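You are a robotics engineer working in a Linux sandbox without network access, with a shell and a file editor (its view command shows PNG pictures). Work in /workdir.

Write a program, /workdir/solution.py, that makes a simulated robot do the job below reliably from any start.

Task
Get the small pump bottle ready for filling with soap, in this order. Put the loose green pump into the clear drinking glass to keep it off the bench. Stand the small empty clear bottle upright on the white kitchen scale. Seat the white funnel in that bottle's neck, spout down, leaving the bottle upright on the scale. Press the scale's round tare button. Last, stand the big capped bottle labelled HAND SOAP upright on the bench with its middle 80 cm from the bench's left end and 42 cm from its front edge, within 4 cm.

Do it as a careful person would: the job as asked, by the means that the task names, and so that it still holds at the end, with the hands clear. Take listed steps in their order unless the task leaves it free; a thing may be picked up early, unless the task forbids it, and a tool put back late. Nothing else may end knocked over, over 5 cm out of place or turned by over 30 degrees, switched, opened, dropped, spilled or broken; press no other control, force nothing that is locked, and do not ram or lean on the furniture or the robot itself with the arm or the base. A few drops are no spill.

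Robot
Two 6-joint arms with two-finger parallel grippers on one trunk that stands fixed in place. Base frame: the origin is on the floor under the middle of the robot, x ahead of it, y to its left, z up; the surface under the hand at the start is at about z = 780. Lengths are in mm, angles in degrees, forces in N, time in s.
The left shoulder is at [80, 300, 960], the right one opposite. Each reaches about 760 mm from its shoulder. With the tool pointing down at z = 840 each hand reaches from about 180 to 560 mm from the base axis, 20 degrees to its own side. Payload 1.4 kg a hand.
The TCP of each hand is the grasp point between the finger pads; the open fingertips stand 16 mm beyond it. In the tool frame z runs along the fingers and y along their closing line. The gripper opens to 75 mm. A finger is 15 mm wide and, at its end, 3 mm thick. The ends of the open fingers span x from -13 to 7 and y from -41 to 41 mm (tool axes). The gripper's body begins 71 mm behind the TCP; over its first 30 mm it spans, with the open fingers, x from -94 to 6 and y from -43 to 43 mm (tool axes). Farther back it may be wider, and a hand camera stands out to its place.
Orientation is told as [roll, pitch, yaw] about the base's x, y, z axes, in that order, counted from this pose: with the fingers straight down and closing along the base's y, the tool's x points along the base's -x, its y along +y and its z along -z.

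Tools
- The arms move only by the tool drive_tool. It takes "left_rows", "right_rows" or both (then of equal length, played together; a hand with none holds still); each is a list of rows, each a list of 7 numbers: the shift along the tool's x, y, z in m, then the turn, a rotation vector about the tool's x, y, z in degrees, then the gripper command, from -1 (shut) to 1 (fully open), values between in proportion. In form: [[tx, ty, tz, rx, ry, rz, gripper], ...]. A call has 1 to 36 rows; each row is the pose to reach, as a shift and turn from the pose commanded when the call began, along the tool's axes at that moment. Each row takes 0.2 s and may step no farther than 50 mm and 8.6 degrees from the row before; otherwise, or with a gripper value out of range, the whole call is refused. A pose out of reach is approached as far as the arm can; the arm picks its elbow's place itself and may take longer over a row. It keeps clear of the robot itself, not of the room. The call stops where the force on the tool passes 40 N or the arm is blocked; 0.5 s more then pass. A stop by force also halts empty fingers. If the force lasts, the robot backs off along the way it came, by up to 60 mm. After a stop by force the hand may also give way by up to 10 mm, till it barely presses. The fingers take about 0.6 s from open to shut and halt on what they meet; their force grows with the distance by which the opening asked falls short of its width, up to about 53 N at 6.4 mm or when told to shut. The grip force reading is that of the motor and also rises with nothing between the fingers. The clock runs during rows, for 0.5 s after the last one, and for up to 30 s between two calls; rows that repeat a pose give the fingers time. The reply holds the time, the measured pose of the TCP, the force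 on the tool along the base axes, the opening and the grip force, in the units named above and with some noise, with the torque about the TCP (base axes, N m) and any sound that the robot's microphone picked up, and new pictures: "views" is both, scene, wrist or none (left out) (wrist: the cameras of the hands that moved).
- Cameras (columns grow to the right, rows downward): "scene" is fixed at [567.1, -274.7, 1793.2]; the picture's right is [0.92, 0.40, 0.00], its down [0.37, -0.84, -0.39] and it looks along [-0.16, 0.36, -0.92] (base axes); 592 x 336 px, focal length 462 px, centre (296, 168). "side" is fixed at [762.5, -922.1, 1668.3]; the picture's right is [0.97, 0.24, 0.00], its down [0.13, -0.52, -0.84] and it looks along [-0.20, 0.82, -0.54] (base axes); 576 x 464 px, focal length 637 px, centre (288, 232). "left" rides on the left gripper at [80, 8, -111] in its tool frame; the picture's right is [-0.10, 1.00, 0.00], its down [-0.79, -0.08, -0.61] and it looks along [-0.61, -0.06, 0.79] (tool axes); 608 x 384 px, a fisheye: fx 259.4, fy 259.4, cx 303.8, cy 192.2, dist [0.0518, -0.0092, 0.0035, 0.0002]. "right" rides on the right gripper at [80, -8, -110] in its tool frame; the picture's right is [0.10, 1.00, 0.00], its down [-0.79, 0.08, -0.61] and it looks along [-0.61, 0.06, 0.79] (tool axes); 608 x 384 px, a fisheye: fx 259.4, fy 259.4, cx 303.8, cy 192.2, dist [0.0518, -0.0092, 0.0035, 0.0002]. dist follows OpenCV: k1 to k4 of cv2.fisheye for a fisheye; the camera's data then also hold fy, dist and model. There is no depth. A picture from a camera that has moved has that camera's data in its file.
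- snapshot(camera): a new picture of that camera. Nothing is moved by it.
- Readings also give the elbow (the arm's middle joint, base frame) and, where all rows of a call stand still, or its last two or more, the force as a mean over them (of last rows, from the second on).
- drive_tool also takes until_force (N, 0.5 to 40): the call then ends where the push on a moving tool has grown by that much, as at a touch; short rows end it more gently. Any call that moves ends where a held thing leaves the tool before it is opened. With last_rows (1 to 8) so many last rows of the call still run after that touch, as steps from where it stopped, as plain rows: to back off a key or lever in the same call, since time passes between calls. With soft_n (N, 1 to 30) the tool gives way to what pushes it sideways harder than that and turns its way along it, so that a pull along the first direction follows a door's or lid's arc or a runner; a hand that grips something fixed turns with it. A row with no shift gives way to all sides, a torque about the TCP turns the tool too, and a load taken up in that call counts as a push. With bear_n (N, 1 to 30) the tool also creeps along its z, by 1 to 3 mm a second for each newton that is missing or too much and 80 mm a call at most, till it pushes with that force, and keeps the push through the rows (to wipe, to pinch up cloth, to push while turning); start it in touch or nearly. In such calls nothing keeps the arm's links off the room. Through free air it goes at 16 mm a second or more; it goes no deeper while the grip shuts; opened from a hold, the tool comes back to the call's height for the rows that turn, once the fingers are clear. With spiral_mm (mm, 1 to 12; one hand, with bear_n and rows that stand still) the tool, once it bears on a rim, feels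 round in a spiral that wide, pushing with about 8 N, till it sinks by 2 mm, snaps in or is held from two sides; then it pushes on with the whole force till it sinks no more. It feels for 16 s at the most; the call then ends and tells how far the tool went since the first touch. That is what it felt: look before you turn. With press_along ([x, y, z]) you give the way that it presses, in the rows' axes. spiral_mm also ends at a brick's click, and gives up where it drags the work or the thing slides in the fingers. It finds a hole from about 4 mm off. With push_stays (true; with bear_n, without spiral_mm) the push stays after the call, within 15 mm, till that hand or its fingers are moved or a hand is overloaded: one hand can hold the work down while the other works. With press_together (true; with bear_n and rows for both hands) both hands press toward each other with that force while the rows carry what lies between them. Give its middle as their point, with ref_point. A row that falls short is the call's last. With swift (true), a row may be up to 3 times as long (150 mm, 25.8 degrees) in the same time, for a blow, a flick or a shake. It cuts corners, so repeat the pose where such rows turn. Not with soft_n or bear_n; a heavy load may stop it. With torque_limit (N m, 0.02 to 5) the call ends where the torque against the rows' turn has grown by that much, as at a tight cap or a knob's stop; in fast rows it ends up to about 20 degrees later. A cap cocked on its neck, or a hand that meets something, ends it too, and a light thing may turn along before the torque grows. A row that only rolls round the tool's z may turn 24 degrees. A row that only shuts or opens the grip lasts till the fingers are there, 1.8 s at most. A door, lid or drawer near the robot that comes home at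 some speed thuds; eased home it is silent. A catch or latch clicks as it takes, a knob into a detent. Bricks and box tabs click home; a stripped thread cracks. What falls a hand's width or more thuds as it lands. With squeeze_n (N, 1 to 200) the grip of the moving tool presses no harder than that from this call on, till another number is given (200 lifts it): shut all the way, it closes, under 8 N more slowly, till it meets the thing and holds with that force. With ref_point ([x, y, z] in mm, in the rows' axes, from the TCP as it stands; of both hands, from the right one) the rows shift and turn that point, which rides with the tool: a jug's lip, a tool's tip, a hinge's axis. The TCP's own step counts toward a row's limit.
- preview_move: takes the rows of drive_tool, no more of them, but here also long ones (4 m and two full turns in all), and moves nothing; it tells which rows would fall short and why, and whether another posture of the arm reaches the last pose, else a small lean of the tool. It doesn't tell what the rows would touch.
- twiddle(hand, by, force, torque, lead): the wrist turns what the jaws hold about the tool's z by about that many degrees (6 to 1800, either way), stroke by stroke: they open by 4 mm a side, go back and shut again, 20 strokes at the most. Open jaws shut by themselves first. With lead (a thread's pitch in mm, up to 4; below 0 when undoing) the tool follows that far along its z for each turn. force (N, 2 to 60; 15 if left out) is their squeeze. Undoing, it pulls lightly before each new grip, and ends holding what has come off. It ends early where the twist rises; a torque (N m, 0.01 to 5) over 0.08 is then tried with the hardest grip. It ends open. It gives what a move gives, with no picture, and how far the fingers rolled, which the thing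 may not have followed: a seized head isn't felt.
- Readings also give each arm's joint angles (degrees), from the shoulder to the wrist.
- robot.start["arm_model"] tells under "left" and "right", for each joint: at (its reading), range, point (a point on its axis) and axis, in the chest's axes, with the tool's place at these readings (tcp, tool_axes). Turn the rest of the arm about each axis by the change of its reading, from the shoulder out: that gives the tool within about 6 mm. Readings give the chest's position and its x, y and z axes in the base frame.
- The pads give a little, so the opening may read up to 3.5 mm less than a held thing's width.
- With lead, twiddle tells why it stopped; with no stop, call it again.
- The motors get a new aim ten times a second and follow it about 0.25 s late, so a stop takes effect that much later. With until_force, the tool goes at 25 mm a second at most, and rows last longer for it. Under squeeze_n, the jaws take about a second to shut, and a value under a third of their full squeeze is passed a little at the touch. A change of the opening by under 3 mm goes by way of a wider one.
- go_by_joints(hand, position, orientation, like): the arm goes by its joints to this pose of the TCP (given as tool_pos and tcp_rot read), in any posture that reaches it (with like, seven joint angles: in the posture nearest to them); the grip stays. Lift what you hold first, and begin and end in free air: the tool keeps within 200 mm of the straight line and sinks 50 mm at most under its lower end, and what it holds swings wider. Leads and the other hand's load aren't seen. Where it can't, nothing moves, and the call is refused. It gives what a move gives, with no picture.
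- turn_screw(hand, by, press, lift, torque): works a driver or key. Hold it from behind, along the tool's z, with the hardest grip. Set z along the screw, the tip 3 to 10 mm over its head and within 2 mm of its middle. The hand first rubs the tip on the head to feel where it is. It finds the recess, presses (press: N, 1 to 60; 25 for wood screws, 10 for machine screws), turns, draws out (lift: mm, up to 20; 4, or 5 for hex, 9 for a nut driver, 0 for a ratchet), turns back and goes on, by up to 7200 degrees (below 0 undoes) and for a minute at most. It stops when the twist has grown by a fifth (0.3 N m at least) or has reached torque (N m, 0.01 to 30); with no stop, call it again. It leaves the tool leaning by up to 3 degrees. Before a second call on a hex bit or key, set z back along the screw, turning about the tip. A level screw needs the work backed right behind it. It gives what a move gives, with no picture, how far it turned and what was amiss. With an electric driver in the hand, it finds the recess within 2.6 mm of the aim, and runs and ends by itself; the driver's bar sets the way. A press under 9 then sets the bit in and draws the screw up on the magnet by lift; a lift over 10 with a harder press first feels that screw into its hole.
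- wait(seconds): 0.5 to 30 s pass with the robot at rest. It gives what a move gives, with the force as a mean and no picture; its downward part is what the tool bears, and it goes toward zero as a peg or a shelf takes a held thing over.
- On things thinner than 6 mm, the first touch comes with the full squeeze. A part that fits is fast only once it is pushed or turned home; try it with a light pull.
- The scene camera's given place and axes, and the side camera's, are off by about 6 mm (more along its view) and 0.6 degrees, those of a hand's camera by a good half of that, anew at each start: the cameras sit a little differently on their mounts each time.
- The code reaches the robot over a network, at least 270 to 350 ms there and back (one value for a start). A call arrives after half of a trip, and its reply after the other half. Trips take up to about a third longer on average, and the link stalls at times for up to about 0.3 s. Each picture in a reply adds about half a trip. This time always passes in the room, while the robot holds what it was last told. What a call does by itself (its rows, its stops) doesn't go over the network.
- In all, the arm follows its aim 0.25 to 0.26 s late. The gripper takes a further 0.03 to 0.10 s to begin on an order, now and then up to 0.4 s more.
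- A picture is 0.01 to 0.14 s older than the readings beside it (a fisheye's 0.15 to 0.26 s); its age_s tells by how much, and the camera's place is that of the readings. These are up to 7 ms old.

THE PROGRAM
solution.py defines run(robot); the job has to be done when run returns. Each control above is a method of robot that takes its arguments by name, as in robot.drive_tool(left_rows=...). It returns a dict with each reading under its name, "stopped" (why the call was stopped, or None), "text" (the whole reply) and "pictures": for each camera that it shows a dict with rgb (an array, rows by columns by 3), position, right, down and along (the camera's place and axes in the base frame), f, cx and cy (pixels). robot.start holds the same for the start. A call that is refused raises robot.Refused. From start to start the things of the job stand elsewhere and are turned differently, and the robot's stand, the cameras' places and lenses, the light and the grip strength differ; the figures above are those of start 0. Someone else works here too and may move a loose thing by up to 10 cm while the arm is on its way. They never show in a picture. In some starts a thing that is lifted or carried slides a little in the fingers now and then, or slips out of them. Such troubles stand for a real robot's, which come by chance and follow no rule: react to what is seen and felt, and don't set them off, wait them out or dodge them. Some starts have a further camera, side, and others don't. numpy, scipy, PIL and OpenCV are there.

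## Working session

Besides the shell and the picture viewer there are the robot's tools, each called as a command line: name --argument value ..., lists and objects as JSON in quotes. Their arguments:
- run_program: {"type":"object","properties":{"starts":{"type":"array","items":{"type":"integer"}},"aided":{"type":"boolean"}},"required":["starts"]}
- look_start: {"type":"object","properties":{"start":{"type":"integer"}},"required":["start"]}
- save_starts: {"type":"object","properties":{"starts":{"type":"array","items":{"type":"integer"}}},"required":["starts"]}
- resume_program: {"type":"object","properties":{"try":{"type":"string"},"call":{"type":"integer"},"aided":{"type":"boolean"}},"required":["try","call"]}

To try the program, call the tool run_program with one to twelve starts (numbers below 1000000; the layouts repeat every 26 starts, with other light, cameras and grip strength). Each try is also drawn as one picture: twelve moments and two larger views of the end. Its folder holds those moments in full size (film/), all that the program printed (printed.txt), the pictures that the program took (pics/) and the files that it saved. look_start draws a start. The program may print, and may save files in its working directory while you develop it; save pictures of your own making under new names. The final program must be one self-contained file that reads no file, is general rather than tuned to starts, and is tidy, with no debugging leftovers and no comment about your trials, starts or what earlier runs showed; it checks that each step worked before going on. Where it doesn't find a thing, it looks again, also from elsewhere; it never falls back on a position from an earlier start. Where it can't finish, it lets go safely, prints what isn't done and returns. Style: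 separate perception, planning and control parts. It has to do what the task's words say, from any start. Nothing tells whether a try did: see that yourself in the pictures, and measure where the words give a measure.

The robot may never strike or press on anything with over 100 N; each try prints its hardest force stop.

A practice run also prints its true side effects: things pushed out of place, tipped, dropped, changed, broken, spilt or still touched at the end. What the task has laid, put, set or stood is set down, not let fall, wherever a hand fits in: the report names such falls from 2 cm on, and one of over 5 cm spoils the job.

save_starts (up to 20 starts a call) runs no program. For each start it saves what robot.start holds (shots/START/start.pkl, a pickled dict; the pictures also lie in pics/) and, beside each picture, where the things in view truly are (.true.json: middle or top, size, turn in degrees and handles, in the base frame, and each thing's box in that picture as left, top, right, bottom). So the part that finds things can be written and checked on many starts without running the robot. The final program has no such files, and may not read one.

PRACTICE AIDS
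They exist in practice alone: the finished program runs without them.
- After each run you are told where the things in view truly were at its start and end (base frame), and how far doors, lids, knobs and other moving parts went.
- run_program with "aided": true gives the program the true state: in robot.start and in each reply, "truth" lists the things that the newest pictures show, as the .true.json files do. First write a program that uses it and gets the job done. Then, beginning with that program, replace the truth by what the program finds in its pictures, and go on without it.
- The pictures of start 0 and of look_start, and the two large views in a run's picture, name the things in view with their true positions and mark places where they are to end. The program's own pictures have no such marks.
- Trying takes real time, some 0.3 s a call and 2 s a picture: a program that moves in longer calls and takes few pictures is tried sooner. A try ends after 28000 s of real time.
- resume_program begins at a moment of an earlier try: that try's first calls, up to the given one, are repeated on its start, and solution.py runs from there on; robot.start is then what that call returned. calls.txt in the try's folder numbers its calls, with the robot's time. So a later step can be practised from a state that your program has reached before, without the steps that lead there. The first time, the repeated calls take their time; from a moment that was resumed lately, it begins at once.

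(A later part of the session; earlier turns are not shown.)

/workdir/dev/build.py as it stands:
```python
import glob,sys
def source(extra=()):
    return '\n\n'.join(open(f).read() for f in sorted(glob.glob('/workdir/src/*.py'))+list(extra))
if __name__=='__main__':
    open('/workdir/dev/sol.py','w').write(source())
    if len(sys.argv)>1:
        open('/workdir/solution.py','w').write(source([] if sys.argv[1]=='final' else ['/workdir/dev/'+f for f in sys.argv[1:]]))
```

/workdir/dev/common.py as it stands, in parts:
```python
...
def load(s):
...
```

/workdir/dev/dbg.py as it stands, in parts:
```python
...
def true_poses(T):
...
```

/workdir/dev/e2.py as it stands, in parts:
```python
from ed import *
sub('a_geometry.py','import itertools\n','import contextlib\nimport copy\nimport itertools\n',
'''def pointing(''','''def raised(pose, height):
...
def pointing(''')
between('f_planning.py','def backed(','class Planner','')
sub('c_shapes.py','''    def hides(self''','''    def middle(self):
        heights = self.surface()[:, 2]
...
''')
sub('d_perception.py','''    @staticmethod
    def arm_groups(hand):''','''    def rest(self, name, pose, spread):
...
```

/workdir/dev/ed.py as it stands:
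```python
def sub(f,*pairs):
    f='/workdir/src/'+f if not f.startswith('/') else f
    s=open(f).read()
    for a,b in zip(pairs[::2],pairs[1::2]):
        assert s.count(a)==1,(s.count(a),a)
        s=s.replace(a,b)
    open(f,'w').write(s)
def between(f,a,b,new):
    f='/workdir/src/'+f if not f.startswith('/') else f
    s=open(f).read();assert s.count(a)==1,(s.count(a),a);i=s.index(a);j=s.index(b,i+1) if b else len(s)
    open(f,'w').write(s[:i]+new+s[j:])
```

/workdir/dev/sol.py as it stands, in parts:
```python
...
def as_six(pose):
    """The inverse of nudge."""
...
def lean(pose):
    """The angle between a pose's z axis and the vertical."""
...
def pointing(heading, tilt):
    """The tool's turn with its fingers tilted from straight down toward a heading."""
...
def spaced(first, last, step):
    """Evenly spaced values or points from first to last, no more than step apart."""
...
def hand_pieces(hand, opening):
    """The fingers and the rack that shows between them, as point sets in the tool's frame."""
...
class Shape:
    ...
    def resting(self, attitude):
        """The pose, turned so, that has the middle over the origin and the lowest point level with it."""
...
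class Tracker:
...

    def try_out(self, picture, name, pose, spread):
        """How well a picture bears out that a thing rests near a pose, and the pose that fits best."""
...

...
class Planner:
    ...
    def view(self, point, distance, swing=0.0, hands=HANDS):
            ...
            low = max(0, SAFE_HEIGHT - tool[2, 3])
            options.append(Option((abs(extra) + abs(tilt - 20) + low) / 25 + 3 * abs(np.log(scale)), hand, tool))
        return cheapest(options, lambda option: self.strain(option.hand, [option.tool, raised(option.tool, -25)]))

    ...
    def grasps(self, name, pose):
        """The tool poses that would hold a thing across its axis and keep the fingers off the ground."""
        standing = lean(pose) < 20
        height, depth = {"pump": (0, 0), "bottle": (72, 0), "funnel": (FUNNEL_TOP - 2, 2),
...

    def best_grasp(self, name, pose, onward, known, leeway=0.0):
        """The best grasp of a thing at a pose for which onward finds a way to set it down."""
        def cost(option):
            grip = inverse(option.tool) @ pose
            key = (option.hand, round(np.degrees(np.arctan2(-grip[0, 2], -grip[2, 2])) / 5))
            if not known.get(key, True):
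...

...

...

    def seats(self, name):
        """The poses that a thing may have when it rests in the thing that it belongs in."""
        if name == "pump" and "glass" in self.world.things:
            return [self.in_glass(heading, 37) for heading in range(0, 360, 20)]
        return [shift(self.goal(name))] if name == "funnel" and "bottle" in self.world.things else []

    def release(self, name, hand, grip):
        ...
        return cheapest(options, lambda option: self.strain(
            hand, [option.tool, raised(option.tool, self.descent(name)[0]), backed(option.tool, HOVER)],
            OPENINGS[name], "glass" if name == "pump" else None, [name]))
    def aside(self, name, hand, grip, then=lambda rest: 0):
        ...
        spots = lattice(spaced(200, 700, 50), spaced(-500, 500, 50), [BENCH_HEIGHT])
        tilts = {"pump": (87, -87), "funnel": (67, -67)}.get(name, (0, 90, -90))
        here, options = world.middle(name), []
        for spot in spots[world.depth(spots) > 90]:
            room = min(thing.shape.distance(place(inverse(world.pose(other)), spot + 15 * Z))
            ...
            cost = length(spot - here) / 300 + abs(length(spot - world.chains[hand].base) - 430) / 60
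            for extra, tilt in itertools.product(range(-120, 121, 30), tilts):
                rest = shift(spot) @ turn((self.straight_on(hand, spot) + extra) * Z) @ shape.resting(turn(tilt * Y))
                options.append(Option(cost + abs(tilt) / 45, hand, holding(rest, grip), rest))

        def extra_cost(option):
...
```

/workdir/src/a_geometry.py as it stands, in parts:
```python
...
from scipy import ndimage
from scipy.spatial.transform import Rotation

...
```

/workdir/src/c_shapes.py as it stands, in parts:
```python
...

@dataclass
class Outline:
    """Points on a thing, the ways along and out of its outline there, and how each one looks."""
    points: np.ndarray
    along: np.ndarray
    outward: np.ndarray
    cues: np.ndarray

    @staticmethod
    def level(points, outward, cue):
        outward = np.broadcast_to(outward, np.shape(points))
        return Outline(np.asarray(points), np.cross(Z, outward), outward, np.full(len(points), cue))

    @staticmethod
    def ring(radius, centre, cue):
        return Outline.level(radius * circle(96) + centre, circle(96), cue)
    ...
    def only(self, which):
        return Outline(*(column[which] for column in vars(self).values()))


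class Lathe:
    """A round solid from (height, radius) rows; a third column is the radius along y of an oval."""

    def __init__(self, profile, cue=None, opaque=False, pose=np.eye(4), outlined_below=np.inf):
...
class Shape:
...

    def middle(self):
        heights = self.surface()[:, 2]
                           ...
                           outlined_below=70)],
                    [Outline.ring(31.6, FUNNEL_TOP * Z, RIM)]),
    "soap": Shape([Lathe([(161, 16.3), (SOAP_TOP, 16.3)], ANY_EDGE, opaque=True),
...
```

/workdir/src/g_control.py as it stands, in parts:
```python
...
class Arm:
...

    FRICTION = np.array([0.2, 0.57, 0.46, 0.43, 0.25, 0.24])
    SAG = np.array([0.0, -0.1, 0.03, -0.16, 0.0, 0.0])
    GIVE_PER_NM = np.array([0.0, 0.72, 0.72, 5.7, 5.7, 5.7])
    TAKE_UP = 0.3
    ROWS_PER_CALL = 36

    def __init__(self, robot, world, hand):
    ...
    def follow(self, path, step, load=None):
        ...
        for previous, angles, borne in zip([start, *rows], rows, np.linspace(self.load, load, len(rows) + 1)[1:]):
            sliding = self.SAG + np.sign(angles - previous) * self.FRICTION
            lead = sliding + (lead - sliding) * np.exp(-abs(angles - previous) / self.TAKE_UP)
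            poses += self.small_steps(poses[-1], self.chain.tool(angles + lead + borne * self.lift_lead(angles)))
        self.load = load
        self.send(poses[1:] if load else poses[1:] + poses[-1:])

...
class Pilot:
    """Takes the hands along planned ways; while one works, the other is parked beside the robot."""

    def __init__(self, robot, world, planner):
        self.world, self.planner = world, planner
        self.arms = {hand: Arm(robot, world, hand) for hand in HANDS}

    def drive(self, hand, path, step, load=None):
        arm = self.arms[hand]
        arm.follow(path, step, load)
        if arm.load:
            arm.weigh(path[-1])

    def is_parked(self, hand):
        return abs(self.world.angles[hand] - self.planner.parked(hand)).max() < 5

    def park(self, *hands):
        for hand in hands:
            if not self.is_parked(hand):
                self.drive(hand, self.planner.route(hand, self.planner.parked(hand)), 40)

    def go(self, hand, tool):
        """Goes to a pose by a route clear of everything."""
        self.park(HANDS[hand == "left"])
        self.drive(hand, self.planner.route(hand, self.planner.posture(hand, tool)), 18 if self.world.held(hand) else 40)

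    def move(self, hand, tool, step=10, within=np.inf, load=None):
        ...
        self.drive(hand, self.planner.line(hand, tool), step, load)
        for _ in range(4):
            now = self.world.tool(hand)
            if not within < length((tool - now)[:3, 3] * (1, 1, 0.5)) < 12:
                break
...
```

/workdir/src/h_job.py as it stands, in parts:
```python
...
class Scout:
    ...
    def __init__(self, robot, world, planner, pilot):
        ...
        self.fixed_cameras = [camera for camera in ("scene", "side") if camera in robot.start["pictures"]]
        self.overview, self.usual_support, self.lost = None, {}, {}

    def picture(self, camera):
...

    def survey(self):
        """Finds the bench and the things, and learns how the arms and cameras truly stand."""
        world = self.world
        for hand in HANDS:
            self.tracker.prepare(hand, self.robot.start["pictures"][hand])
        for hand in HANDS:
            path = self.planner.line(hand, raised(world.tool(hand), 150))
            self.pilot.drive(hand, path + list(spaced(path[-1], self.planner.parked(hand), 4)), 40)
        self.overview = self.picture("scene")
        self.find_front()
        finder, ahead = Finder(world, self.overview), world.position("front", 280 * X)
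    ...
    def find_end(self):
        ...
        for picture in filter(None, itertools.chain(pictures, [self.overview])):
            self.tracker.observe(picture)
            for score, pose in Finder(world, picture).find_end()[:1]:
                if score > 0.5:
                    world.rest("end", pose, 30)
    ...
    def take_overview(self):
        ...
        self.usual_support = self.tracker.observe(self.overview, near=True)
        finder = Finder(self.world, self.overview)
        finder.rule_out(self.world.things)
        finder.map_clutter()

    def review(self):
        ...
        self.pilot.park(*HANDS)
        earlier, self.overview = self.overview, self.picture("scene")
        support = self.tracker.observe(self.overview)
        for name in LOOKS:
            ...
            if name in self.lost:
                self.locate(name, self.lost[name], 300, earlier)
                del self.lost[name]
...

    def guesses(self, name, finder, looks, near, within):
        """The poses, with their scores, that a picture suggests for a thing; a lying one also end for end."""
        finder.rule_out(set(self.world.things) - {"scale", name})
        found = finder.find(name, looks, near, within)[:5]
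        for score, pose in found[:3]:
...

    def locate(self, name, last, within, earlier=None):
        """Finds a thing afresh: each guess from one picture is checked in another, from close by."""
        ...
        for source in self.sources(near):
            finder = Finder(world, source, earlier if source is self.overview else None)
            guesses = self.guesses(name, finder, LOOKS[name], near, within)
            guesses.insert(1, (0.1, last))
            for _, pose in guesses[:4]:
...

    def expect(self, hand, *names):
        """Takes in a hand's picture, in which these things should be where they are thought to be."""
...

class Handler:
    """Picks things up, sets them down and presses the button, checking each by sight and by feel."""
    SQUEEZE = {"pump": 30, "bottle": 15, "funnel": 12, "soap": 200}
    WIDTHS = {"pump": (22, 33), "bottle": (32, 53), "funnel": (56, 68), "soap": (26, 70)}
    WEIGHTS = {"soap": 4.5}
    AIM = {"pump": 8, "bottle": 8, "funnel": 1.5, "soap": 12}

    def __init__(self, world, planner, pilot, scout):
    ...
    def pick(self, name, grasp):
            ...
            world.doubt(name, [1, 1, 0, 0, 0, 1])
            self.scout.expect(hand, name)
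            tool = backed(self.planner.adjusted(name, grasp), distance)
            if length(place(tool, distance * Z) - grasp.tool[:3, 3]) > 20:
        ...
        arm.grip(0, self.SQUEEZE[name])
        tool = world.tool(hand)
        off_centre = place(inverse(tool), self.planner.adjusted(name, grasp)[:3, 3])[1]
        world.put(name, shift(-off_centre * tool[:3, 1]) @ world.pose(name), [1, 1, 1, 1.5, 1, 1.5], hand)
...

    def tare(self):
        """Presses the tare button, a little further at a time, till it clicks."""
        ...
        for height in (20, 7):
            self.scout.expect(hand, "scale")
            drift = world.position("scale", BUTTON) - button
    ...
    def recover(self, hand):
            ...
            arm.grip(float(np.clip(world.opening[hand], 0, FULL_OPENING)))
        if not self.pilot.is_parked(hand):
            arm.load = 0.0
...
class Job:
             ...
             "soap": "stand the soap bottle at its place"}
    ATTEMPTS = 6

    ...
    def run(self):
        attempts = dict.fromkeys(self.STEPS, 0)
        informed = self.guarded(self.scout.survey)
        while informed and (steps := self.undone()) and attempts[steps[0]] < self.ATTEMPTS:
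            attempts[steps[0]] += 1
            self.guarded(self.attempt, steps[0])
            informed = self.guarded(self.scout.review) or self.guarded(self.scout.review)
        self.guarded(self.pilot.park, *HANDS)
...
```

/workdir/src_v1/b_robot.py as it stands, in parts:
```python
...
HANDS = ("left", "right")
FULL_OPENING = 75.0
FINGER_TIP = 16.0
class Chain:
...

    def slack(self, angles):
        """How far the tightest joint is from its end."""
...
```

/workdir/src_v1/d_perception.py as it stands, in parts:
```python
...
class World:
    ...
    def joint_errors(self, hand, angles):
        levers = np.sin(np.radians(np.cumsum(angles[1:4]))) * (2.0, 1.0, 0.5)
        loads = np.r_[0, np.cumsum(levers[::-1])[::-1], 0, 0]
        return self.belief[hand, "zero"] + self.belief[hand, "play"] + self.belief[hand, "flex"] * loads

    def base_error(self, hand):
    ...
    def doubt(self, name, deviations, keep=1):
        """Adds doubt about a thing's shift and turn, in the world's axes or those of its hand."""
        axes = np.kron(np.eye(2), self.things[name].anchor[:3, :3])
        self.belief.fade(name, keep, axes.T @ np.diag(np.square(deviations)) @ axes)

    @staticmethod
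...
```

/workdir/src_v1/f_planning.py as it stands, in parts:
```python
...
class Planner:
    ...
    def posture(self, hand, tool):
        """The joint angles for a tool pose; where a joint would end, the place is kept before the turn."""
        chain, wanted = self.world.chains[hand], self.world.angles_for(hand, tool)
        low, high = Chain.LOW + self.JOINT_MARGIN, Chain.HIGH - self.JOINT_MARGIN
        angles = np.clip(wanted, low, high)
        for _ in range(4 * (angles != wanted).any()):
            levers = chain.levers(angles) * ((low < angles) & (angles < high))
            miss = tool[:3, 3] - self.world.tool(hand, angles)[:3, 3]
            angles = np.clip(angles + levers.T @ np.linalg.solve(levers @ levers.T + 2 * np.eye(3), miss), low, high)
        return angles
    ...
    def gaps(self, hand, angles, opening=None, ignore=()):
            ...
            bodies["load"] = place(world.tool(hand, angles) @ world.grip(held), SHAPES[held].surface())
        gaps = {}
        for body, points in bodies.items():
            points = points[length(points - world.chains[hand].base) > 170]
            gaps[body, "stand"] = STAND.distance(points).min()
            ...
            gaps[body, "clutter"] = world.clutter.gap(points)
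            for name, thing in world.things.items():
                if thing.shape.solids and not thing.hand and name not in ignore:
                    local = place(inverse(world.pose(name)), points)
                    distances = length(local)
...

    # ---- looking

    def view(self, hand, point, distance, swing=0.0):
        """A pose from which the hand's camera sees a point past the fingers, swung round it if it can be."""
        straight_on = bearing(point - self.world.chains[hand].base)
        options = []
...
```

```bash
cd /workdir/dev; cp -r ../src ../src_v2; cat > e1.py <<'E'
from ed import *
sub('a_geometry.py','from scipy.spatial.transform import Rotation','from scipy.spatial import cKDTree\nfrom scipy.spatial.transform import Rotation')
sub('b_robot.py','''    def slack(self, angles):''','''    @staticmethod
    def burdens(angles):
        """How heavily the arm's own weight bears on each joint, in arbitrary units."""
        moments = np.sin(np.radians(np.cumsum(angles[1:4]))) * (2.0, 1.0, 0.5)
        return np.r_[0, np.cumsum(moments[::-1])[::-1], 0, 0]

    def slack(self, angles):''')
sub('c_shapes.py','''@dataclass
class Shape:
    solids: list
    marks: list = field(default_factory=list)

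    def outline(self, eye):
        return Outline.joined(self.marks + [solid.outline(eye) for solid in self.solids if solid.cue is not None])
''','''class Rim:
    """The edge of an opaque thing's opening."""

    def __init__(self, radius, height):
        self.ring, self.centre = Outline.ring(radius, height * Z, RIM), height * Z

    def outline(self, eye):
        """From below only the near arc shows; from barely above, the far one outshines it."""
        elevation = unit(eye - self.centre)[2]
        near = ((eye - self.ring.points) * self.ring.outward).sum(axis=1) > 0
        return self.ring if elevation > 0.06 else self.ring.only(near == (elevation < 0))


@dataclass
class Shape:
    solids: list
    marks: list = field(default_factory=list)

    def outline(self, eye):
        parts = self.marks + [solid for solid in self.solids if solid.cue is not None]
        return Outline.joined([part.outline(eye) for part in parts])
''','''        return Outline(*(column[which] for column in vars(self).values()))
''','''        return Outline(*(column[which] for column in vars(self).values()))

    def outline(self, eye):
        """A mark looks the same from anywhere."""
        return self
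''','[Outline.ring(31.6, FUNNEL_TOP * Z, RIM)]','[Rim(31.6, FUNNEL_TOP)]',
'''    def middle(self):''','''    def foot(self):
        return self.surface()[:, 2].min() * Z

    def middle(self):''')
sub('d_perception.py','''        levers = np.sin(np.radians(np.cumsum(angles[1:4]))) * (2.0, 1.0, 0.5)
        loads = np.r_[0, np.cumsum(levers[::-1])[::-1], 0, 0]
        return self.belief[hand, "zero"] + self.belief[hand, "play"] + self.belief[hand, "flex"] * loads
''','''        return self.belief[hand, "zero"] + self.belief[hand, "play"] + self.belief[hand, "flex"] * Chain.burdens(angles)
''','''        """Adds doubt about a thing's shift and turn, in the world's axes or those of its hand."""
        axes = np.kron(np.eye(2), self.things[name].anchor[:3, :3])
        self.belief.fade(name, keep, axes.T @ np.diag(np.square(deviations)) @ axes)
''','''        """Adds doubt about a thing's shift and turn in the world's axes, or about the grasp point in the tool's."""
        thing = self.things[name]
        effect = np.kron(np.eye(2), thing.anchor[:3, :3].T)
        if thing.hand:
            effect[:3, 3:] = thing.anchor[:3, :3].T @ np.radians(np.cross(np.eye(3), thing.anchor[:3, 3])).T
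        self.belief.fade(name, keep, effect @ np.diag(np.square(deviations)) @ effect.T)
''','''    def try_out(self, picture, name, pose, spread):''','''    def unexplained(self, picture, name):
        """A copy of a picture without the edges that belong to known things other than this one."""
        picture = copy.copy(picture)
        back, edges = inverse(self.world.camera(picture)), np.zeros_like(picture.open)
        for other, thing in self.world.things.items():
            if other != name:
                pose = back @ self.world.pose(other)
                outline = thing.shape.outline(inverse(pose)[:3, 3])
                strokes = outline.points[:, None] + outline.along[:, None] * np.array([[-1], [1]]) * (3 if thing.shape.solids else 8)
                cv2.polylines(edges, picture.project(place(pose, strokes)).round().astype(np.int32), False, 1, 5)
        picture.open = picture.open * (1 - edges)
        return picture

    def try_out(self, picture, name, pose, spread):''')
sub('f_planning.py','''        """The joint angles for a tool pose; where a joint would end, the place is kept before the turn."""
        chain, wanted = self.world.chains[hand], self.world.angles_for(hand, tool)
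''','''        """The joint angles for a tool pose. Where a joint would end, the turn gives way, and the place
        of the grasp point, or of a held thing's foot, is kept."""
        world, chain, held = self.world, self.world.chains[hand], self.world.held(hand)
        wanted = world.angles_for(hand, tool)
        point = place(world.grip(held), SHAPES[held].foot()) if held else 0 * Z
''','''            levers = chain.levers(angles) * ((low < angles) & (angles < high))
            miss = tool[:3, 3] - self.world.tool(hand, angles)[:3, 3]
''','''            levers = chain.levers(angles, point) * ((low < angles) & (angles < high))
            miss = place(tool - world.tool(hand, angles), point)
''','''        gaps = {}
        for body, points in bodies.items():
''','''        other_arm = None if self.is_parked(OTHER[hand]) else cKDTree(np.vstack(world.pieces(OTHER[hand])))
        gaps = {}
        for body, points in bodies.items():
''','''            for name, thing in world.things.items():
                if thing.shape.solids and not thing.hand and name not in ignore:
''','''            if other_arm is not None:
                gaps[body, "other arm"] = other_arm.query(points)[0].min() - 50
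            for name, thing in world.things.items():
                if thing.shape.solids and name != held and name not in ignore:
''','''    # ---- looking

    def view(self, point, distance, swing=0.0, hands=HANDS):
        """A pose from which a hand's camera sees a point past the fingers, swung round it if it can be."""
''','''    def is_parked(self, hand):
        return abs(self.world.angles[hand] - self.parked(hand)).max() < 5

    # ---- looking

    def view(self, point, distance, swing=0.0, hands=HANDS, best_tilt=20):
        """A pose from which a hand's camera sees a point past the fingers, swung round it if it can be."""
''','abs(tilt - 20) + low','abs(tilt - best_tilt) + low',
'''    def seats(self, name):
        """The poses that a thing may have when it rests in the thing that it belongs in."""
        if name == "pump" and "glass" in self.world.things:
            return [self.in_glass(heading, 37) for heading in range(0, 360, 20)]
''','''    def seats(self, name):
        """The poses that a thing may have when it rests in the thing that it belongs in."""
        if name == "pump" and "glass" in self.world.things:
            return [self.in_glass(heading, 37) @ turn(spin * Z) for heading in range(0, 360, 20) for spin in range(0, 360, 60)]
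''')
sub('b_robot.py','FULL_OPENING = 75.0','OTHER = {"left": "right", "right": "left"}\nFULL_OPENING = 75.0')
sub('g_control.py','''    FRICTION = np.array([0.2, 0.57, 0.46, 0.43, 0.25, 0.24])
    SAG = np.array([0.0, -0.1, 0.03, -0.16, 0.0, 0.0])
''','''    FRICTION = np.array([0.2, 0.3, 0.18, 0.3, 0.33, 0.22])
    FRICTION_PER_BURDEN = np.array([0.0, 0.2, 0.23, 0.35, 0.0, 0.0])
    SAG = np.array([0.0, -0.09, -0.13, 0.08, 0.0, 0.0])
''','''            sliding = self.SAG + np.sign(angles - previous) * self.FRICTION
''','''            friction = self.FRICTION + self.FRICTION_PER_BURDEN * abs(Chain.burdens(angles))
            sliding = self.SAG + np.sign(angles - previous) * friction
''','poses[1:] if load else','poses[1:] if load > self.LIGHT else','''    TAKE_UP = 0.3
''','''    TAKE_UP = 0.3
    LIGHT = 0.4
''','        if arm.load:\n','        if arm.load > Arm.LIGHT:\n','''    def is_parked(self, hand):
        return abs(self.world.angles[hand] - self.planner.parked(hand)).max() < 5

''','','if not self.is_parked(hand)','if not self.planner.is_parked(hand)','''        self.park(HANDS[hand == "left"])
''','''        if not self.world.held(OTHER[hand]):
            self.park(OTHER[hand])
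''','''    def park(self, *hands):
        for hand in hands:
''','''    def park(self, *hands):
        for hand in sorted(hands, key=lambda hand: hand != self.last_out):
''','''        self.drive(hand, self.planner.route(hand, self.planner.posture(hand, tool))''','''        self.last_out = hand
        self.drive(hand, self.planner.route(hand, self.planner.posture(hand, tool))''','''        self.arms = {hand: Arm(robot, world, hand) for hand in HANDS}
''','''        self.arms = {hand: Arm(robot, world, hand) for hand in HANDS}
        self.last_out = None
''','while one works, the other is parked beside the robot.','a hand that is not needed is parked beside the robot.',
'''        for _ in range(4):
            now = self.world.tool(hand)
''','''        tool = self.world.tool(hand, self.planner.posture(hand, tool))
        for _ in range(4):
            now = self.world.tool(hand)
''')
sub('h_job.py','self.pilot.is_parked','self.planner.is_parked')
E
python e1.py; python build.py; cat > t36.py <<'E'
from dbg import *
import sys
from multiprocessing import Pool
name,mode=sys.argv[1:3];N=int(sys.argv[3])
def one(k):
    s=k%26;rng=np.random.default_rng(k)
    st,T=load(s);P=true_poses(T);w=World(st);pl=Planner(w)
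    for h in HANDS: w.angles[h]=pl.parked(h)
    for n,p in P.items(): w.put(n,p,[1]*6)
    for n in ('pump','bottle','funnel','soap'):
        if n==name: break
        w.put(n,pl.in_glass(rng.uniform(0,360),37) if n=='pump' else shift(pl.goal(n)),[1]*6)
    while True:
        a=rng.uniform(0,360);spot=place(shift(P[name][:3,3]*(1,1,0)+780*Z)@turn(a*Z),rng.uniform(40,115 if mode=='lie' else 100)*X)
        if name=='pump': pose=shift(spot-P[name][:3,3]*(1,1,0)-780*Z)@P[name] if mode!='lie' else shift(spot)@turn(rng.uniform(0,360)*Z)@LOOKS[name][0].rest
        else: pose=shift(spot)@turn(rng.uniform(0,360)*Z)@LOOKS[name][mode=='lie'].rest
        pts=place(pose,SHAPES[name].surface())
        if min(SHAPES[o].distance(place(inverse(w.pose(o)),pts)).min() for o in LOOKS if o!=name and o in w.things)>10: break
    w.put(name,pose,[1]*6);t=time.time();g=pl.grasp(name);r=None if g else pl.relay(name)
    m=w.middle(name);h=min(HANDS,key=lambda h:length(m-w.chains[h].base))
    return k,s,'direct' if g else 'relay' if r else 'NONE',round((g or (r and r[0]) or Option(0,0,0)).cost,1),m[:2].round(),round(length((m-w.chains[h].base)[:2])),round(wrapped(bearing(pose[:3,2])-pl.straight_on(h,m))),round(time.time()-t,1)
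with Pool(2) as p: R=p.map(one,range(N),1)
for kind in ('direct','relay','NONE'):
    A=[r for r in R if r[2]==kind]
    if A: print(kind,len(A),'cost',np.percentile([r[3] for r in A],[50,90,100]),'t',np.percentile([r[-1] for r in A],[50,100]))
for r in R:
    if r[2]=='NONE': print(*r)
E
export OMP_NUM_THREADS=1; time python t36.py funnel lie 78
```

```text
direct 38 cost [1.5 5.  7.4] t [0.2 0.7]
relay 29 cost [5.6 7.2 8.7] t [0.7 1.6]
NONE 11 cost [0. 0. 0.] t [0.2 0.2]
1 1 NONE 0 [ 804. -241.] 747 -113 0.2
7 7 NONE 0 [ 740. -326.] 681 -7 0.2
8 8 NONE 0 [ 781. -243.] 723 -171 0.2
13 13 NONE 0 [ 733. -331.] 674 7 0.2
15 15 NONE 0 [688. -44.] 678 -96 0.1
27 1 NONE 0 [ 737. -180.] 687 16 0.2
28 2 NONE 0 [ 691. -185.] 641 -89 0.2
34 8 NONE 0 [ 757. -280.] 697 143 0.2
53 1 NONE 0 [ 743. -289.] 684 -115 0.1
60 8 NONE 0 [ 760. -231.] 704 -99 0.2
63 11 NONE 0 [ 721. -199.] 669 83 0.2
real	0m16.784s
user	0m31.249s
sys	0m0.125s
```

```bash
cd /workdir/dev; cat > e2.py <<'E'
from ed import *
sub('f_planning.py','''@dataclass
class Option:
    """A tool pose for one hand, with the pose that it gives the held thing."""
    cost: float
    hand: str
    tool: np.ndarray
    thing: np.ndarray = None
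''','''@dataclass(frozen=True)
class Hold:
    """Where along its axis a thing is gripped, how far beyond the grasp point, and the opening that it leaves."""
    height: float
    depth: float
    widths: tuple
    cost: float = 0.0


STANDING_HOLDS = {
    "bottle": [Hold(72, 0, (33, 52)), Hold(86, 6, (33, 52), 2.5)],
    "funnel": [Hold(70, 2, (58, 67)), Hold(70, 10, (58, 67), 4)],
    "soap": [Hold(169, 5, (27, 35)), Hold(169, 10, (27, 35), 4)],
}
LYING_HOLDS = {
    "pump": [Hold(0, 0, (23, 32))],
    "bottle": [Hold(72, 0, (33, 52)), Hold(25, 6, (33, 52), 3), Hold(120, 6, (19, 29), 3)],
    "funnel": [Hold(69, 2, (58, 67)), Hold(65, 9, (58, 67), 3), Hold(24, 6, (7, 16), 4)],
    "soap": [Hold(105, 0, (61, 69)), Hold(65, 6, (61, 69), 3)],
}


@dataclass
class Option:
    """A tool pose for one hand, with the pose of the thing that it holds, and how it holds it."""
    cost: float
    hand: str
    tool: np.ndarray
    thing: np.ndarray = None
    hold: Hold = None
''')
between('f_planning.py','        standing = lean(pose) < 20','    def best_grasp','''        standing = name in STANDING_HOLDS and lean(pose) < 20
        fingers = np.vstack(hand_pieces("right", OPENINGS[name])[:2])
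        if standing:
            ways = list(itertools.product(range(10, 106, 5), range(-90, 91, 15), [1]))
        else:
            ways = [(tilt, extra, side) for tilt in (0, 10, 20, 30, 40, 45, 50, 55, 60, 65) for side in (1, -1)
                    for extra in range(-180, 180, 15 if tilt > 25 else 30 if tilt else 360) if tilt < 45 or abs(extra) < 80]
        options = []
        for hold, hand in itertools.product((STANDING_HOLDS if standing else LYING_HOLDS)[name], HANDS):
            point = place(pose, hold.height * Z)
            ground = self.world.grounded(point)[2]
            for tilt, extra, side in ways:
                ahead = pointing(self.straight_on(hand, point) + extra, tilt)[:3, 2]
                closing = side * unit(np.cross(pose[:3, 2], ahead))
                tool = shift(point)
                tool[:3, :3] = np.c_[np.cross(closing, ahead), closing, ahead]
                tool = tool @ shift(3 * X)
                back = max(hold.depth, (ground + 4 - place(tool, fingers)[:, 2].min()) / max(-ahead[2], 0.1))
                cost = abs(extra) / 60 + abs(tilt - 35) / 20 if standing else tilt / 40 + 6 * abs(closing[2])
                if back < 11:
                    options.append(Option(cost + hold.cost, hand, backed(tool, back), pose, hold))
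        return options

''')
sub('f_planning.py','key = (option.hand, round(','key = (option.hand, option.hold, round(')
E
python e2.py; python build.py; export OMP_NUM_THREADS=1; for a in "funnel lie 78" "funnel st 52" "bottle lie 52" "bottle st 52" "soap lie 52" "soap st 52" "pump lie 52" "pump st 52"; do echo "== $a"; python t36.py $a; done
```

```text
== funnel lie 78
direct 45 cost [ 1.7  7.6 11.2] t [0.3 1.5]
relay 25 cost [ 5.7  7.8 12. ] t [1.1 2.7]
NONE 8 cost [0. 0. 0.] t [0.4 0.6]
1 1 NONE 0 [ 804. -241.] 747 -113 0.4
15 15 NONE 0 [688. -44.] 678 -96 0.4
27 1 NONE 0 [ 737. -180.] 687 16 0.5
28 2 NONE 0 [ 691. -185.] 641 -89 0.6
34 8 NONE 0 [ 757. -280.] 697 143 0.4
53 1 NONE 0 [ 743. -289.] 684 -115 0.4
60 8 NONE 0 [ 760. -231.] 704 -99 0.4
63 11 NONE 0 [ 721. -199.] 669 83 0.4
== funnel st 52
direct 51 cost [1.3 2.1 6.7] t [0.2 0.6]
relay 1 cost [4.7 4.7 4.7] t [2.1 2.1]
== bottle lie 52
direct 17 cost [ 5.5 16.5 17.6] t [0.8 1.3]
relay 26 cost [ 8.2 12.8 25.4] t [ 4.2 11.7]
NONE 9 cost [0. 0. 0.] t [0.4 0.6]
1 1 NONE 0 [707. -85.] 682 -127 0.3
8 8 NONE 0 [706. -78.] 683 49 0.3
17 17 NONE 0 [621. -81.] 602 -38 0.5
19 19 NONE 0 [654. -24.] 655 -93 0.4
20 20 NONE 0 [ 599. -125.] 566 1 0.6
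34 8 NONE 0 [699. -69.] 680 125 0.3
38 12 NONE 0 [ 614. -122.] 582 81 0.4
46 20 NONE 0 [679. -98.] 652 118 0.4
50 24 NONE 0 [ 651. -110.] 620 -117 0.4
== bottle st 52
direct 52 cost [0.5 2.1 5.9] t [0.2 2.5]
== soap lie 52
direct 5 cost [3.8 5.4 5.4] t [0.4 0.5]
relay 12 cost [ 7.4  9.7 18.2] t [1.3 4.6]
NONE 35 cost [0. 0. 0.] t [0.3 0.8]
0 0 NONE 0 [696. 182.] 647 -74 0.4
1 1 NONE 0 [839. -84.] 809 -124 0.3
3 3 NONE 0 [739. 114.] 704 135 0.3
7 7 NONE 0 [840. -70.] 814 -25 0.3
8 8 NONE 0 [852. -37.] 834 176 0.3
11 11 NONE 0 [813.  -1.] 810 -86 0.3
12 12 NONE 0 [832. -91.] 800 -41 0.3
13 13 NONE 0 [ 797. -113.] 761 -10 0.3
15 15 NONE 0 [741.  52.] 725 -54 0.3
16 16 NONE 0 [750. -52.] 734 16 0.3
17 17 NONE 0 [805.  47.] 787 61 0.3
18 18 NONE 0 [ 686. -121.] 651 -76 0.3
19 19 NONE 0 [794. -17.] 787 -89 0.3
20 20 NONE 0 [746. -66.] 725 79 0.3
22 22 NONE 0 [705.  77.] 682 164 0.4
23 23 NONE 0 [734. 147.] 691 -36 0.4
24 24 NONE 0 [681.  -2.] 689 67 0.3
26 0 NONE 0 [705. 184.] 656 177 0.5
27 1 NONE 0 [772. -23.] 764 5 0.3
28 2 NONE 0 [754.  41.] 741 -58 0.3
30 4 NONE 0 [672. -59.] 658 102 0.4
31 5 NONE 0 [749.  -5.] 750 57 0.3
34 8 NONE 0 [828. -74.] 801 128 0.3
35 9 NONE 0 [730. -39.] 719 52 0.3
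37 11 NONE 0 [ 723. -127.] 685 148 0.4
38 12 NONE 0 [781.  21.] 773 160 0.3
40 14 NONE 0 [675.  27.] 673 -45 0.4
41 15 NONE 0 [721.  63.] 702 -133 0.3
42 16 NONE 0 [887.  -9.] 877 165 0.3
43 17 NONE 0 [802. -11.] 796 -169 0.3
44 18 NONE 0 [694.   9.] 698 -76 0.3
46 20 NONE 0 [847. -50.] 826 116 0.3
48 22 NONE 0 [625. -11.] 635 133 0.8
49 23 NONE 0 [707. 148.] 665 148 0.4
50 24 NONE 0 [ 791. -119.] 753 -113 0.3
== soap st 52
direct 41 cost [1.3 2.5 3.2] t [0.1 0.3]
NONE 11 cost [0. 0. 0.] t [0.4 0.5]
1 1 NONE 0 [837. -83.] 807 -16 0.4
7 7 NONE 0 [831. -63.] 807 -17 0.4
8 8 NONE 0 [847. -37.] 830 -19 0.5
12 12 NONE 0 [830. -90.] 798 -15 0.4
17 17 NONE 0 [801.  40.] 785 19 0.4
19 19 NONE 0 [790. -15.] 784 -21 0.4
34 8 NONE 0 [826. -71.] 799 -17 0.4
38 12 NONE 0 [781.  10.] 777 22 0.4
42 16 NONE 0 [875. -17.] 863 -19 0.4
43 17 NONE 0 [802. -11.] 796 -21 0.4
46 20 NONE 0 [844. -52.] 822 -18 0.4
== pump lie 52
direct 50 cost [2.  5.4 9.4] t [0.2 0.6]
NONE 2 cost [0. 0. 0.] t [0.1 0.1]
34 8 NONE 0 [ 625. -186.] 576 -14 0.1
46 20 NONE 0 [ 558. -265.] 499 4 0.1
== pump st 52
direct 50 cost [1.2 3.9 8. ] t [0.2 0.5]
NONE 2 cost [0. 0. 0.] t [0.3 0.3]
8 8 NONE 0 [474. -62.] 477 -120 0.3
42 16 NONE 0 [ 530. -266.] 471 -94 0.3
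```

```bash
cd /workdir/dev; cat > e3.py <<'E'
from ed import *
sub('f_planning.py','''    @staticmethod
    def descent(name):
        """The heights over its rest at which a thing is halted and looked at; the last is where it is let go."""
        return {"pump": (GLASS_TOP - GLASS_FLOOR + 20, 45, 1),
                "funnel": (FUNNEL_DEPTH + 18, FUNNEL_DEPTH + 7, 20, 1), "soap": (25, -4)}.get(name, (16, -3))

''','','self.descent(name)[0]','DESCENTS[name][0][0]','''

@dataclass(frozen=True)''','''
# The heights over its rest at which a thing is halted and looked at, each with the sideways miss
# allowed there. At the last it is let go.
DESCENTS = {
    "pump": ((GLASS_TOP - GLASS_FLOOR + 20, 8), (45, 14), (1, 16)),
    "bottle": ((16, 10), (-3, 14)),
    "funnel": ((FUNNEL_DEPTH + 20, 6), (FUNNEL_DEPTH + 8, 1.5), (FUNNEL_DEPTH - 9, 5), (1, 7)),
    "soap": ((25, 14), (-4, 18)),
    "aside": ((20, 16), (-3, 20)),
}


@dataclass(frozen=True)''','''        tilts = {"pump": (87, -87), "funnel": (67, -67)}.get(name, (0, 90, -90))
''','''        tilts = {"pump": {87: 0}, "funnel": {67: 0}}.get(name, {0: 0, 90: 2}) | {45: 15, 20: 20}
''','''            for extra, tilt in itertools.product(range(-120, 121, 30), tilts):
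                rest = shift(spot) @ turn((self.straight_on(hand, spot) + extra) * Z) @ shape.resting(turn(tilt * Y))
                options.append(Option(cost + abs(tilt) / 45, hand, holding(rest, grip), rest))
''','''            for extra, (tilt, attitude) in itertools.product(range(-120, 121, 30), attitudes):
                rest = shift(spot) @ turn((self.straight_on(hand, spot) + extra) * Z) @ attitude
                options.append(Option(cost + tilts[tilt], hand, holding(rest, grip), rest))
''','''        here, options = world.middle(name), []
''','''        attitudes = [(abs(tilt), shape.resting(turn(tilt * Y))) for tilt in {*tilts, *np.negative(list(tilts))}]
        here, options = world.middle(name), []
''')
sub('h_job.py','''        self.overview, self.usual_support, self.lost = None, {}, {}
''','''        self.overview, self.usual_support, self.last_seen_in, self.lost = None, {}, {}, {}
''','''    @staticmethod
    def convincing(name):''','''    def second_camera(self, hand, point):
        """A camera that watches a point where a hand works: the other hand's, if it can get there."""
        plan = self.planner.view(point, 280, 0, [OTHER[hand]], best_tilt=50)
        if plan:
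            self.pilot.go(plan.hand, plan.tool)
        return plan.hand if plan else "scene"

    @staticmethod
    def convincing(name):''','''    def survey(self):
        """Finds the bench and the things, and learns how the arms and cameras truly stand."""
        world = self.world
        for hand in HANDS:
            self.tracker.prepare(hand, self.robot.start["pictures"][hand])
        for hand in HANDS:
            path = self.planner.line(hand, raised(world.tool(hand), 150))
            self.pilot.drive(hand, path + list(spaced(path[-1], self.planner.parked(hand), 4)), 40)
''','''    def clear_view(self):
        """Takes both hands straight up from where they start, and out of the way."""
        for hand in HANDS:
            self.tracker.prepare(hand, self.robot.start["pictures"][hand])
        for hand in HANDS:
            path = self.planner.line(hand, raised(self.world.tool(hand), 150))
            self.pilot.drive(hand, path + list(spaced(path[-1], self.planner.parked(hand), 4)), 40)

    def survey(self):
        """Finds the bench and the things, and learns how the arms and cameras truly stand."""
        world = self.world
        self.pilot.park(*HANDS)
        world.things.clear()
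''','''        finder = Finder(self.world, self.overview)
        finder.rule_out(self.world.things)
''','''        self.last_seen_in.update({name: self.overview for name, support in self.usual_support.items() if support > 0.35})
        finder = Finder(self.world, self.overview)
        finder.rule_out(self.world.things)
''','''        earlier, self.overview = self.overview, self.picture("scene")
''','''        self.overview = self.picture("scene")
''','300, earlier)','300)','def locate(self, name, last, within, earlier=None):','def locate(self, name, last, within):',
'''    def guesses(self, name, finder, looks, near, within):''','''    def guesses(self, name, picture, looks, near, within):''',
'''        finder.rule_out(set(self.world.things) - {"scale", name})
''','''        earlier = self.last_seen_in.get(name) if picture is self.overview else None
        finder = Finder(self.world, self.tracker.unexplained(picture, name), earlier)
        finder.rule_out(set(self.world.things) - {"scale", name})
''','''            finder = Finder(world, source, earlier if source is self.overview else None)
            guesses = self.guesses(name, finder, LOOKS[name], near, within)
''','''            guesses = self.guesses(name, source, LOOKS[name], near, within)
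''','''        self.tracker.observe(picture)
        trials = [''','''        self.tracker.observe(picture)
        picture = self.tracker.unexplained(picture, name)
        trials = [''')
between('h_job.py','    def expect(self, hand, *names):','class Handler','''    def expect(self, cameras, *names):
        """Takes in pictures in which these things should be where they are thought to be."""
        held = self.world.held(cameras[0])
        if held:
            self.world.doubt(held, [1.5, 0.3, 1.5, 1.5, 2, 1.5])
        pictures = [self.picture(camera) for camera in cameras]
        sights = {}
        for picture in pictures:
            for name, support in self.tracker.observe(picture).items():
                if self.tracker.shown[name] > 0.3:
                    sights.setdefault(name, []).append((support, picture))
        if held in sights:
            self.seek_in_hand(held, *zip(*sights[held]))
        for name in filter(sights.get, names):
            support, picture = max(sights[name], key=lambda sight: sight[0])
            if support < self.SURE and self.seek_nearby(name, support, picture) < self.LOST:
                self.lose(name)
                raise Trouble(f"the {name} is not where it was")

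    def seek_in_hand(self, name, supports, pictures):
        """Follows a held thing if it has clearly slid in the fingers."""
        world, support = self.world, np.mean(supports)
        for (slide, swing), order in itertools.product(((5, 5), (10, 12)), itertools.permutations(pictures)):
            before = copy.deepcopy(world.belief)
            world.doubt(name, [slide, 0.5, slide, swing / 2, swing, swing / 2])
            better = np.mean([self.tracker.observe(picture, [name]).get(name, 0) for picture in order + order[:-1]][-len(order):])
            if better > support + 0.1:
                support = better
            else:
                world.belief = before

    def seek_nearby(self, name, support, picture):
        """Follows a resting thing if it clearly shows somewhere close by; tells how well it is seen."""
        world, pose = self.world, self.world.pose(name)
        looks = [look for look in LOOKS[name] if abs(lean(look.rest) - lean(pose)) < 15]
        picture = self.tracker.unexplained(picture, name)
        for _, guess in self.guesses(name, picture, looks, world.middle(name), 100)[:3]:
            better, pose = self.tracker.try_out(picture, name, guess, 6)
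            if better > max(support + 0.2, self.SURE):
                world.rest(name, pose, 10)
                support = self.tracker.observe(picture, [name], near=True).get(name, 0)
        return support


''')
sub('h_job.py','''    WIDTHS = {"pump": (22, 33), "bottle": (32, 53), "funnel": (56, 68), "soap": (26, 70)}
    WEIGHTS = {"soap": 4.5}
    AIM = {"pump": 8, "bottle": 8, "funnel": 1.5, "soap": 12}
''','''    WEIGHTS = {"pump": 0.15, "bottle": 0.1, "funnel": 0.1, "soap": 4.5}
''','self.scout.expect(hand, name)\n            tool = backed','self.scout.expect([hand], name)\n            tool = backed',
'self.scout.expect(hand, "scale")','self.scout.expect([hand], "scale")','ATTEMPTS = 6','ATTEMPTS = 9',
'''        informed = self.guarded(self.scout.survey)
''','''        informed = self.guarded(self.scout.clear_view) and any(self.guarded(self.scout.survey) for _ in range(2))
''','self.guarded(self.scout.review) or self.guarded(self.scout.review)','any(self.guarded(self.scout.review) for _ in range(2))')
between('h_job.py','''        tool = world.tool(hand)
        off_centre''','    def tare(self)','''        if not grasp.hold.widths[0] < world.opening[hand] < grasp.hold.widths[1]:
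            arm.grip(OPENINGS[name])
            self.pilot.move(hand, backed(world.tool(hand), HOVER))
            self.scout.lose(name)
            raise Trouble(f"the fingers did not close well on the {name}")
        tool = world.tool(hand)
        off_centre = place(inverse(tool), self.planner.adjusted(name, grasp)[:3, 3])[1]
        world.put(name, shift(-off_centre * tool[:3, 1]) @ world.pose(name), [1, 1, 1, 2, 1, 2], hand)
        self.scout.usual_support.pop(name, None)
        self.check_hold([hand])
        self.pilot.move(hand, raised(tool, 22), load=self.WEIGHTS[name])
        self.check_hold([hand])

    def has_slipped(self, hand):
        return self.world.opening[hand] < 5 or "left the tool" in self.pilot.arms[hand].reply["text"]

    def check_hold(self, cameras, *others):
        """Feels and looks whether the first camera's hand still holds its thing, and how."""
        if self.has_slipped(cameras[0]):
            raise Trouble(f"the {self.world.held(cameras[0])} is not in the fingers")
        self.scout.expect(cameras, *others)

    def put_down(self, name, hand, aside=None):
        """Sets the held thing down where it belongs, or at a rest aside."""
        for _ in range(5):
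            plan = aside or self.planner.release(name, hand, self.world.grip(name))
            if not plan:
                raise Trouble(f"the {name} cannot be set down as it is held")
            if self.lower(name, hand, plan.thing, for_good=not aside):
                self.let_go(hand, [] if aside else self.planner.seats(name))
                return
        raise Trouble(f"the {name} could not be brought to its place")

    def lower(self, name, hand, rest, for_good):
        """Carries the held thing over a rest and lowers it in stages; tells whether it got there."""
        world, planner, pilot = self.world, self.planner, self.pilot
        stages, goal, foot = DESCENTS[name if for_good else "aside"], planner.goal(name) if for_good else 0, SHAPES[name].foot()
        top, bottom = stages[0][0], stages[-1][0]
        cameras, bases = [hand], [BASES[name]] if for_good and name in BASES else []
        pilot.go(hand, raised(holding(rest, world.grip(name)), top))
        if for_good and name == "funnel":
            cameras.append(self.scout.second_camera(hand, goal + top * Z))
        target = rest
        for height, allowed in stages:
            for repeat in range(4):
                tool = raised(holding(target, world.grip(name)), height)
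                if height == bottom:
                    pilot.move(hand, raised(tool, -3 * repeat), 4, load=0)
                elif repeat or height < top:
                    pilot.move(hand, tool, 6, within=allowed if allowed < 3 else np.inf)
                self.check_hold(cameras, *bases)
                target = shift(planner.goal(name) - goal) @ rest if for_good else rest
                miss = world.position(name, foot) - place(target, foot)
                slant = lean(inverse(target) @ world.pose(name))
                if length(miss[:2]) > allowed + (20 if height == top else 6) or height == top and slant > 4:
                    break
                if length(miss[:2]) < allowed + repeat / 2 and (height > bottom or miss[2] < 7):
                    miss = None
                    break
            if miss is not None:
                pilot.move(hand, raised(world.tool(hand), max(0, top - miss[2])), 6, load=self.WEIGHTS[name])
                return False
        return True

    def let_go(self, hand, seats):
        """Opens the fingers and draws them back; the thing settles into the nearest of the seats, if any."""
        world, name = self.world, self.world.held(hand)
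        pose = world.pose(name)
        self.pilot.arms[hand].grip(OPENINGS[name])
        if seats:
            pose = min(seats, key=lambda seat: length(as_six(inverse(pose) @ seat)))
        elif lean(pose) < 20:
            pose[:3, 3] = world.grounded(pose[:3, 3])
        world.rest(name, pose, 4)
        self.scout.expect([hand])
        self.pilot.move(hand, backed(world.tool(hand), HOVER))
        world.doubt(name, [2, 2, 0, 0, 0, 2])
        self.scout.expect([hand])

''')
E
python e3.py; python build.py; sed -n '/def lower/,/def let_go/p' ../src/h_job.py | head -3
```

```text
    def lower(self, name, hand, rest, for_good):
        """Carries the held thing over a rest and lowers it in stages; tells whether it got there."""
        world, planner, pilot = self.world, self.planner, self.pilot
```

```bash
cd /workdir/dev; cat > e4.py <<'E'
from ed import *
sub('h_job.py','''        for _ in range(5):
            plan = aside or''','''        for slant_allowed in (4, 5, 6, 8, 10):
            plan = aside or''','for_good=not aside)','not aside, slant_allowed)','rest, for_good):','rest, for_good, slant_allowed):','slant > 4','slant > slant_allowed')
E
python e4.py; python build.py hook.py
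```

```text
(no output)
```

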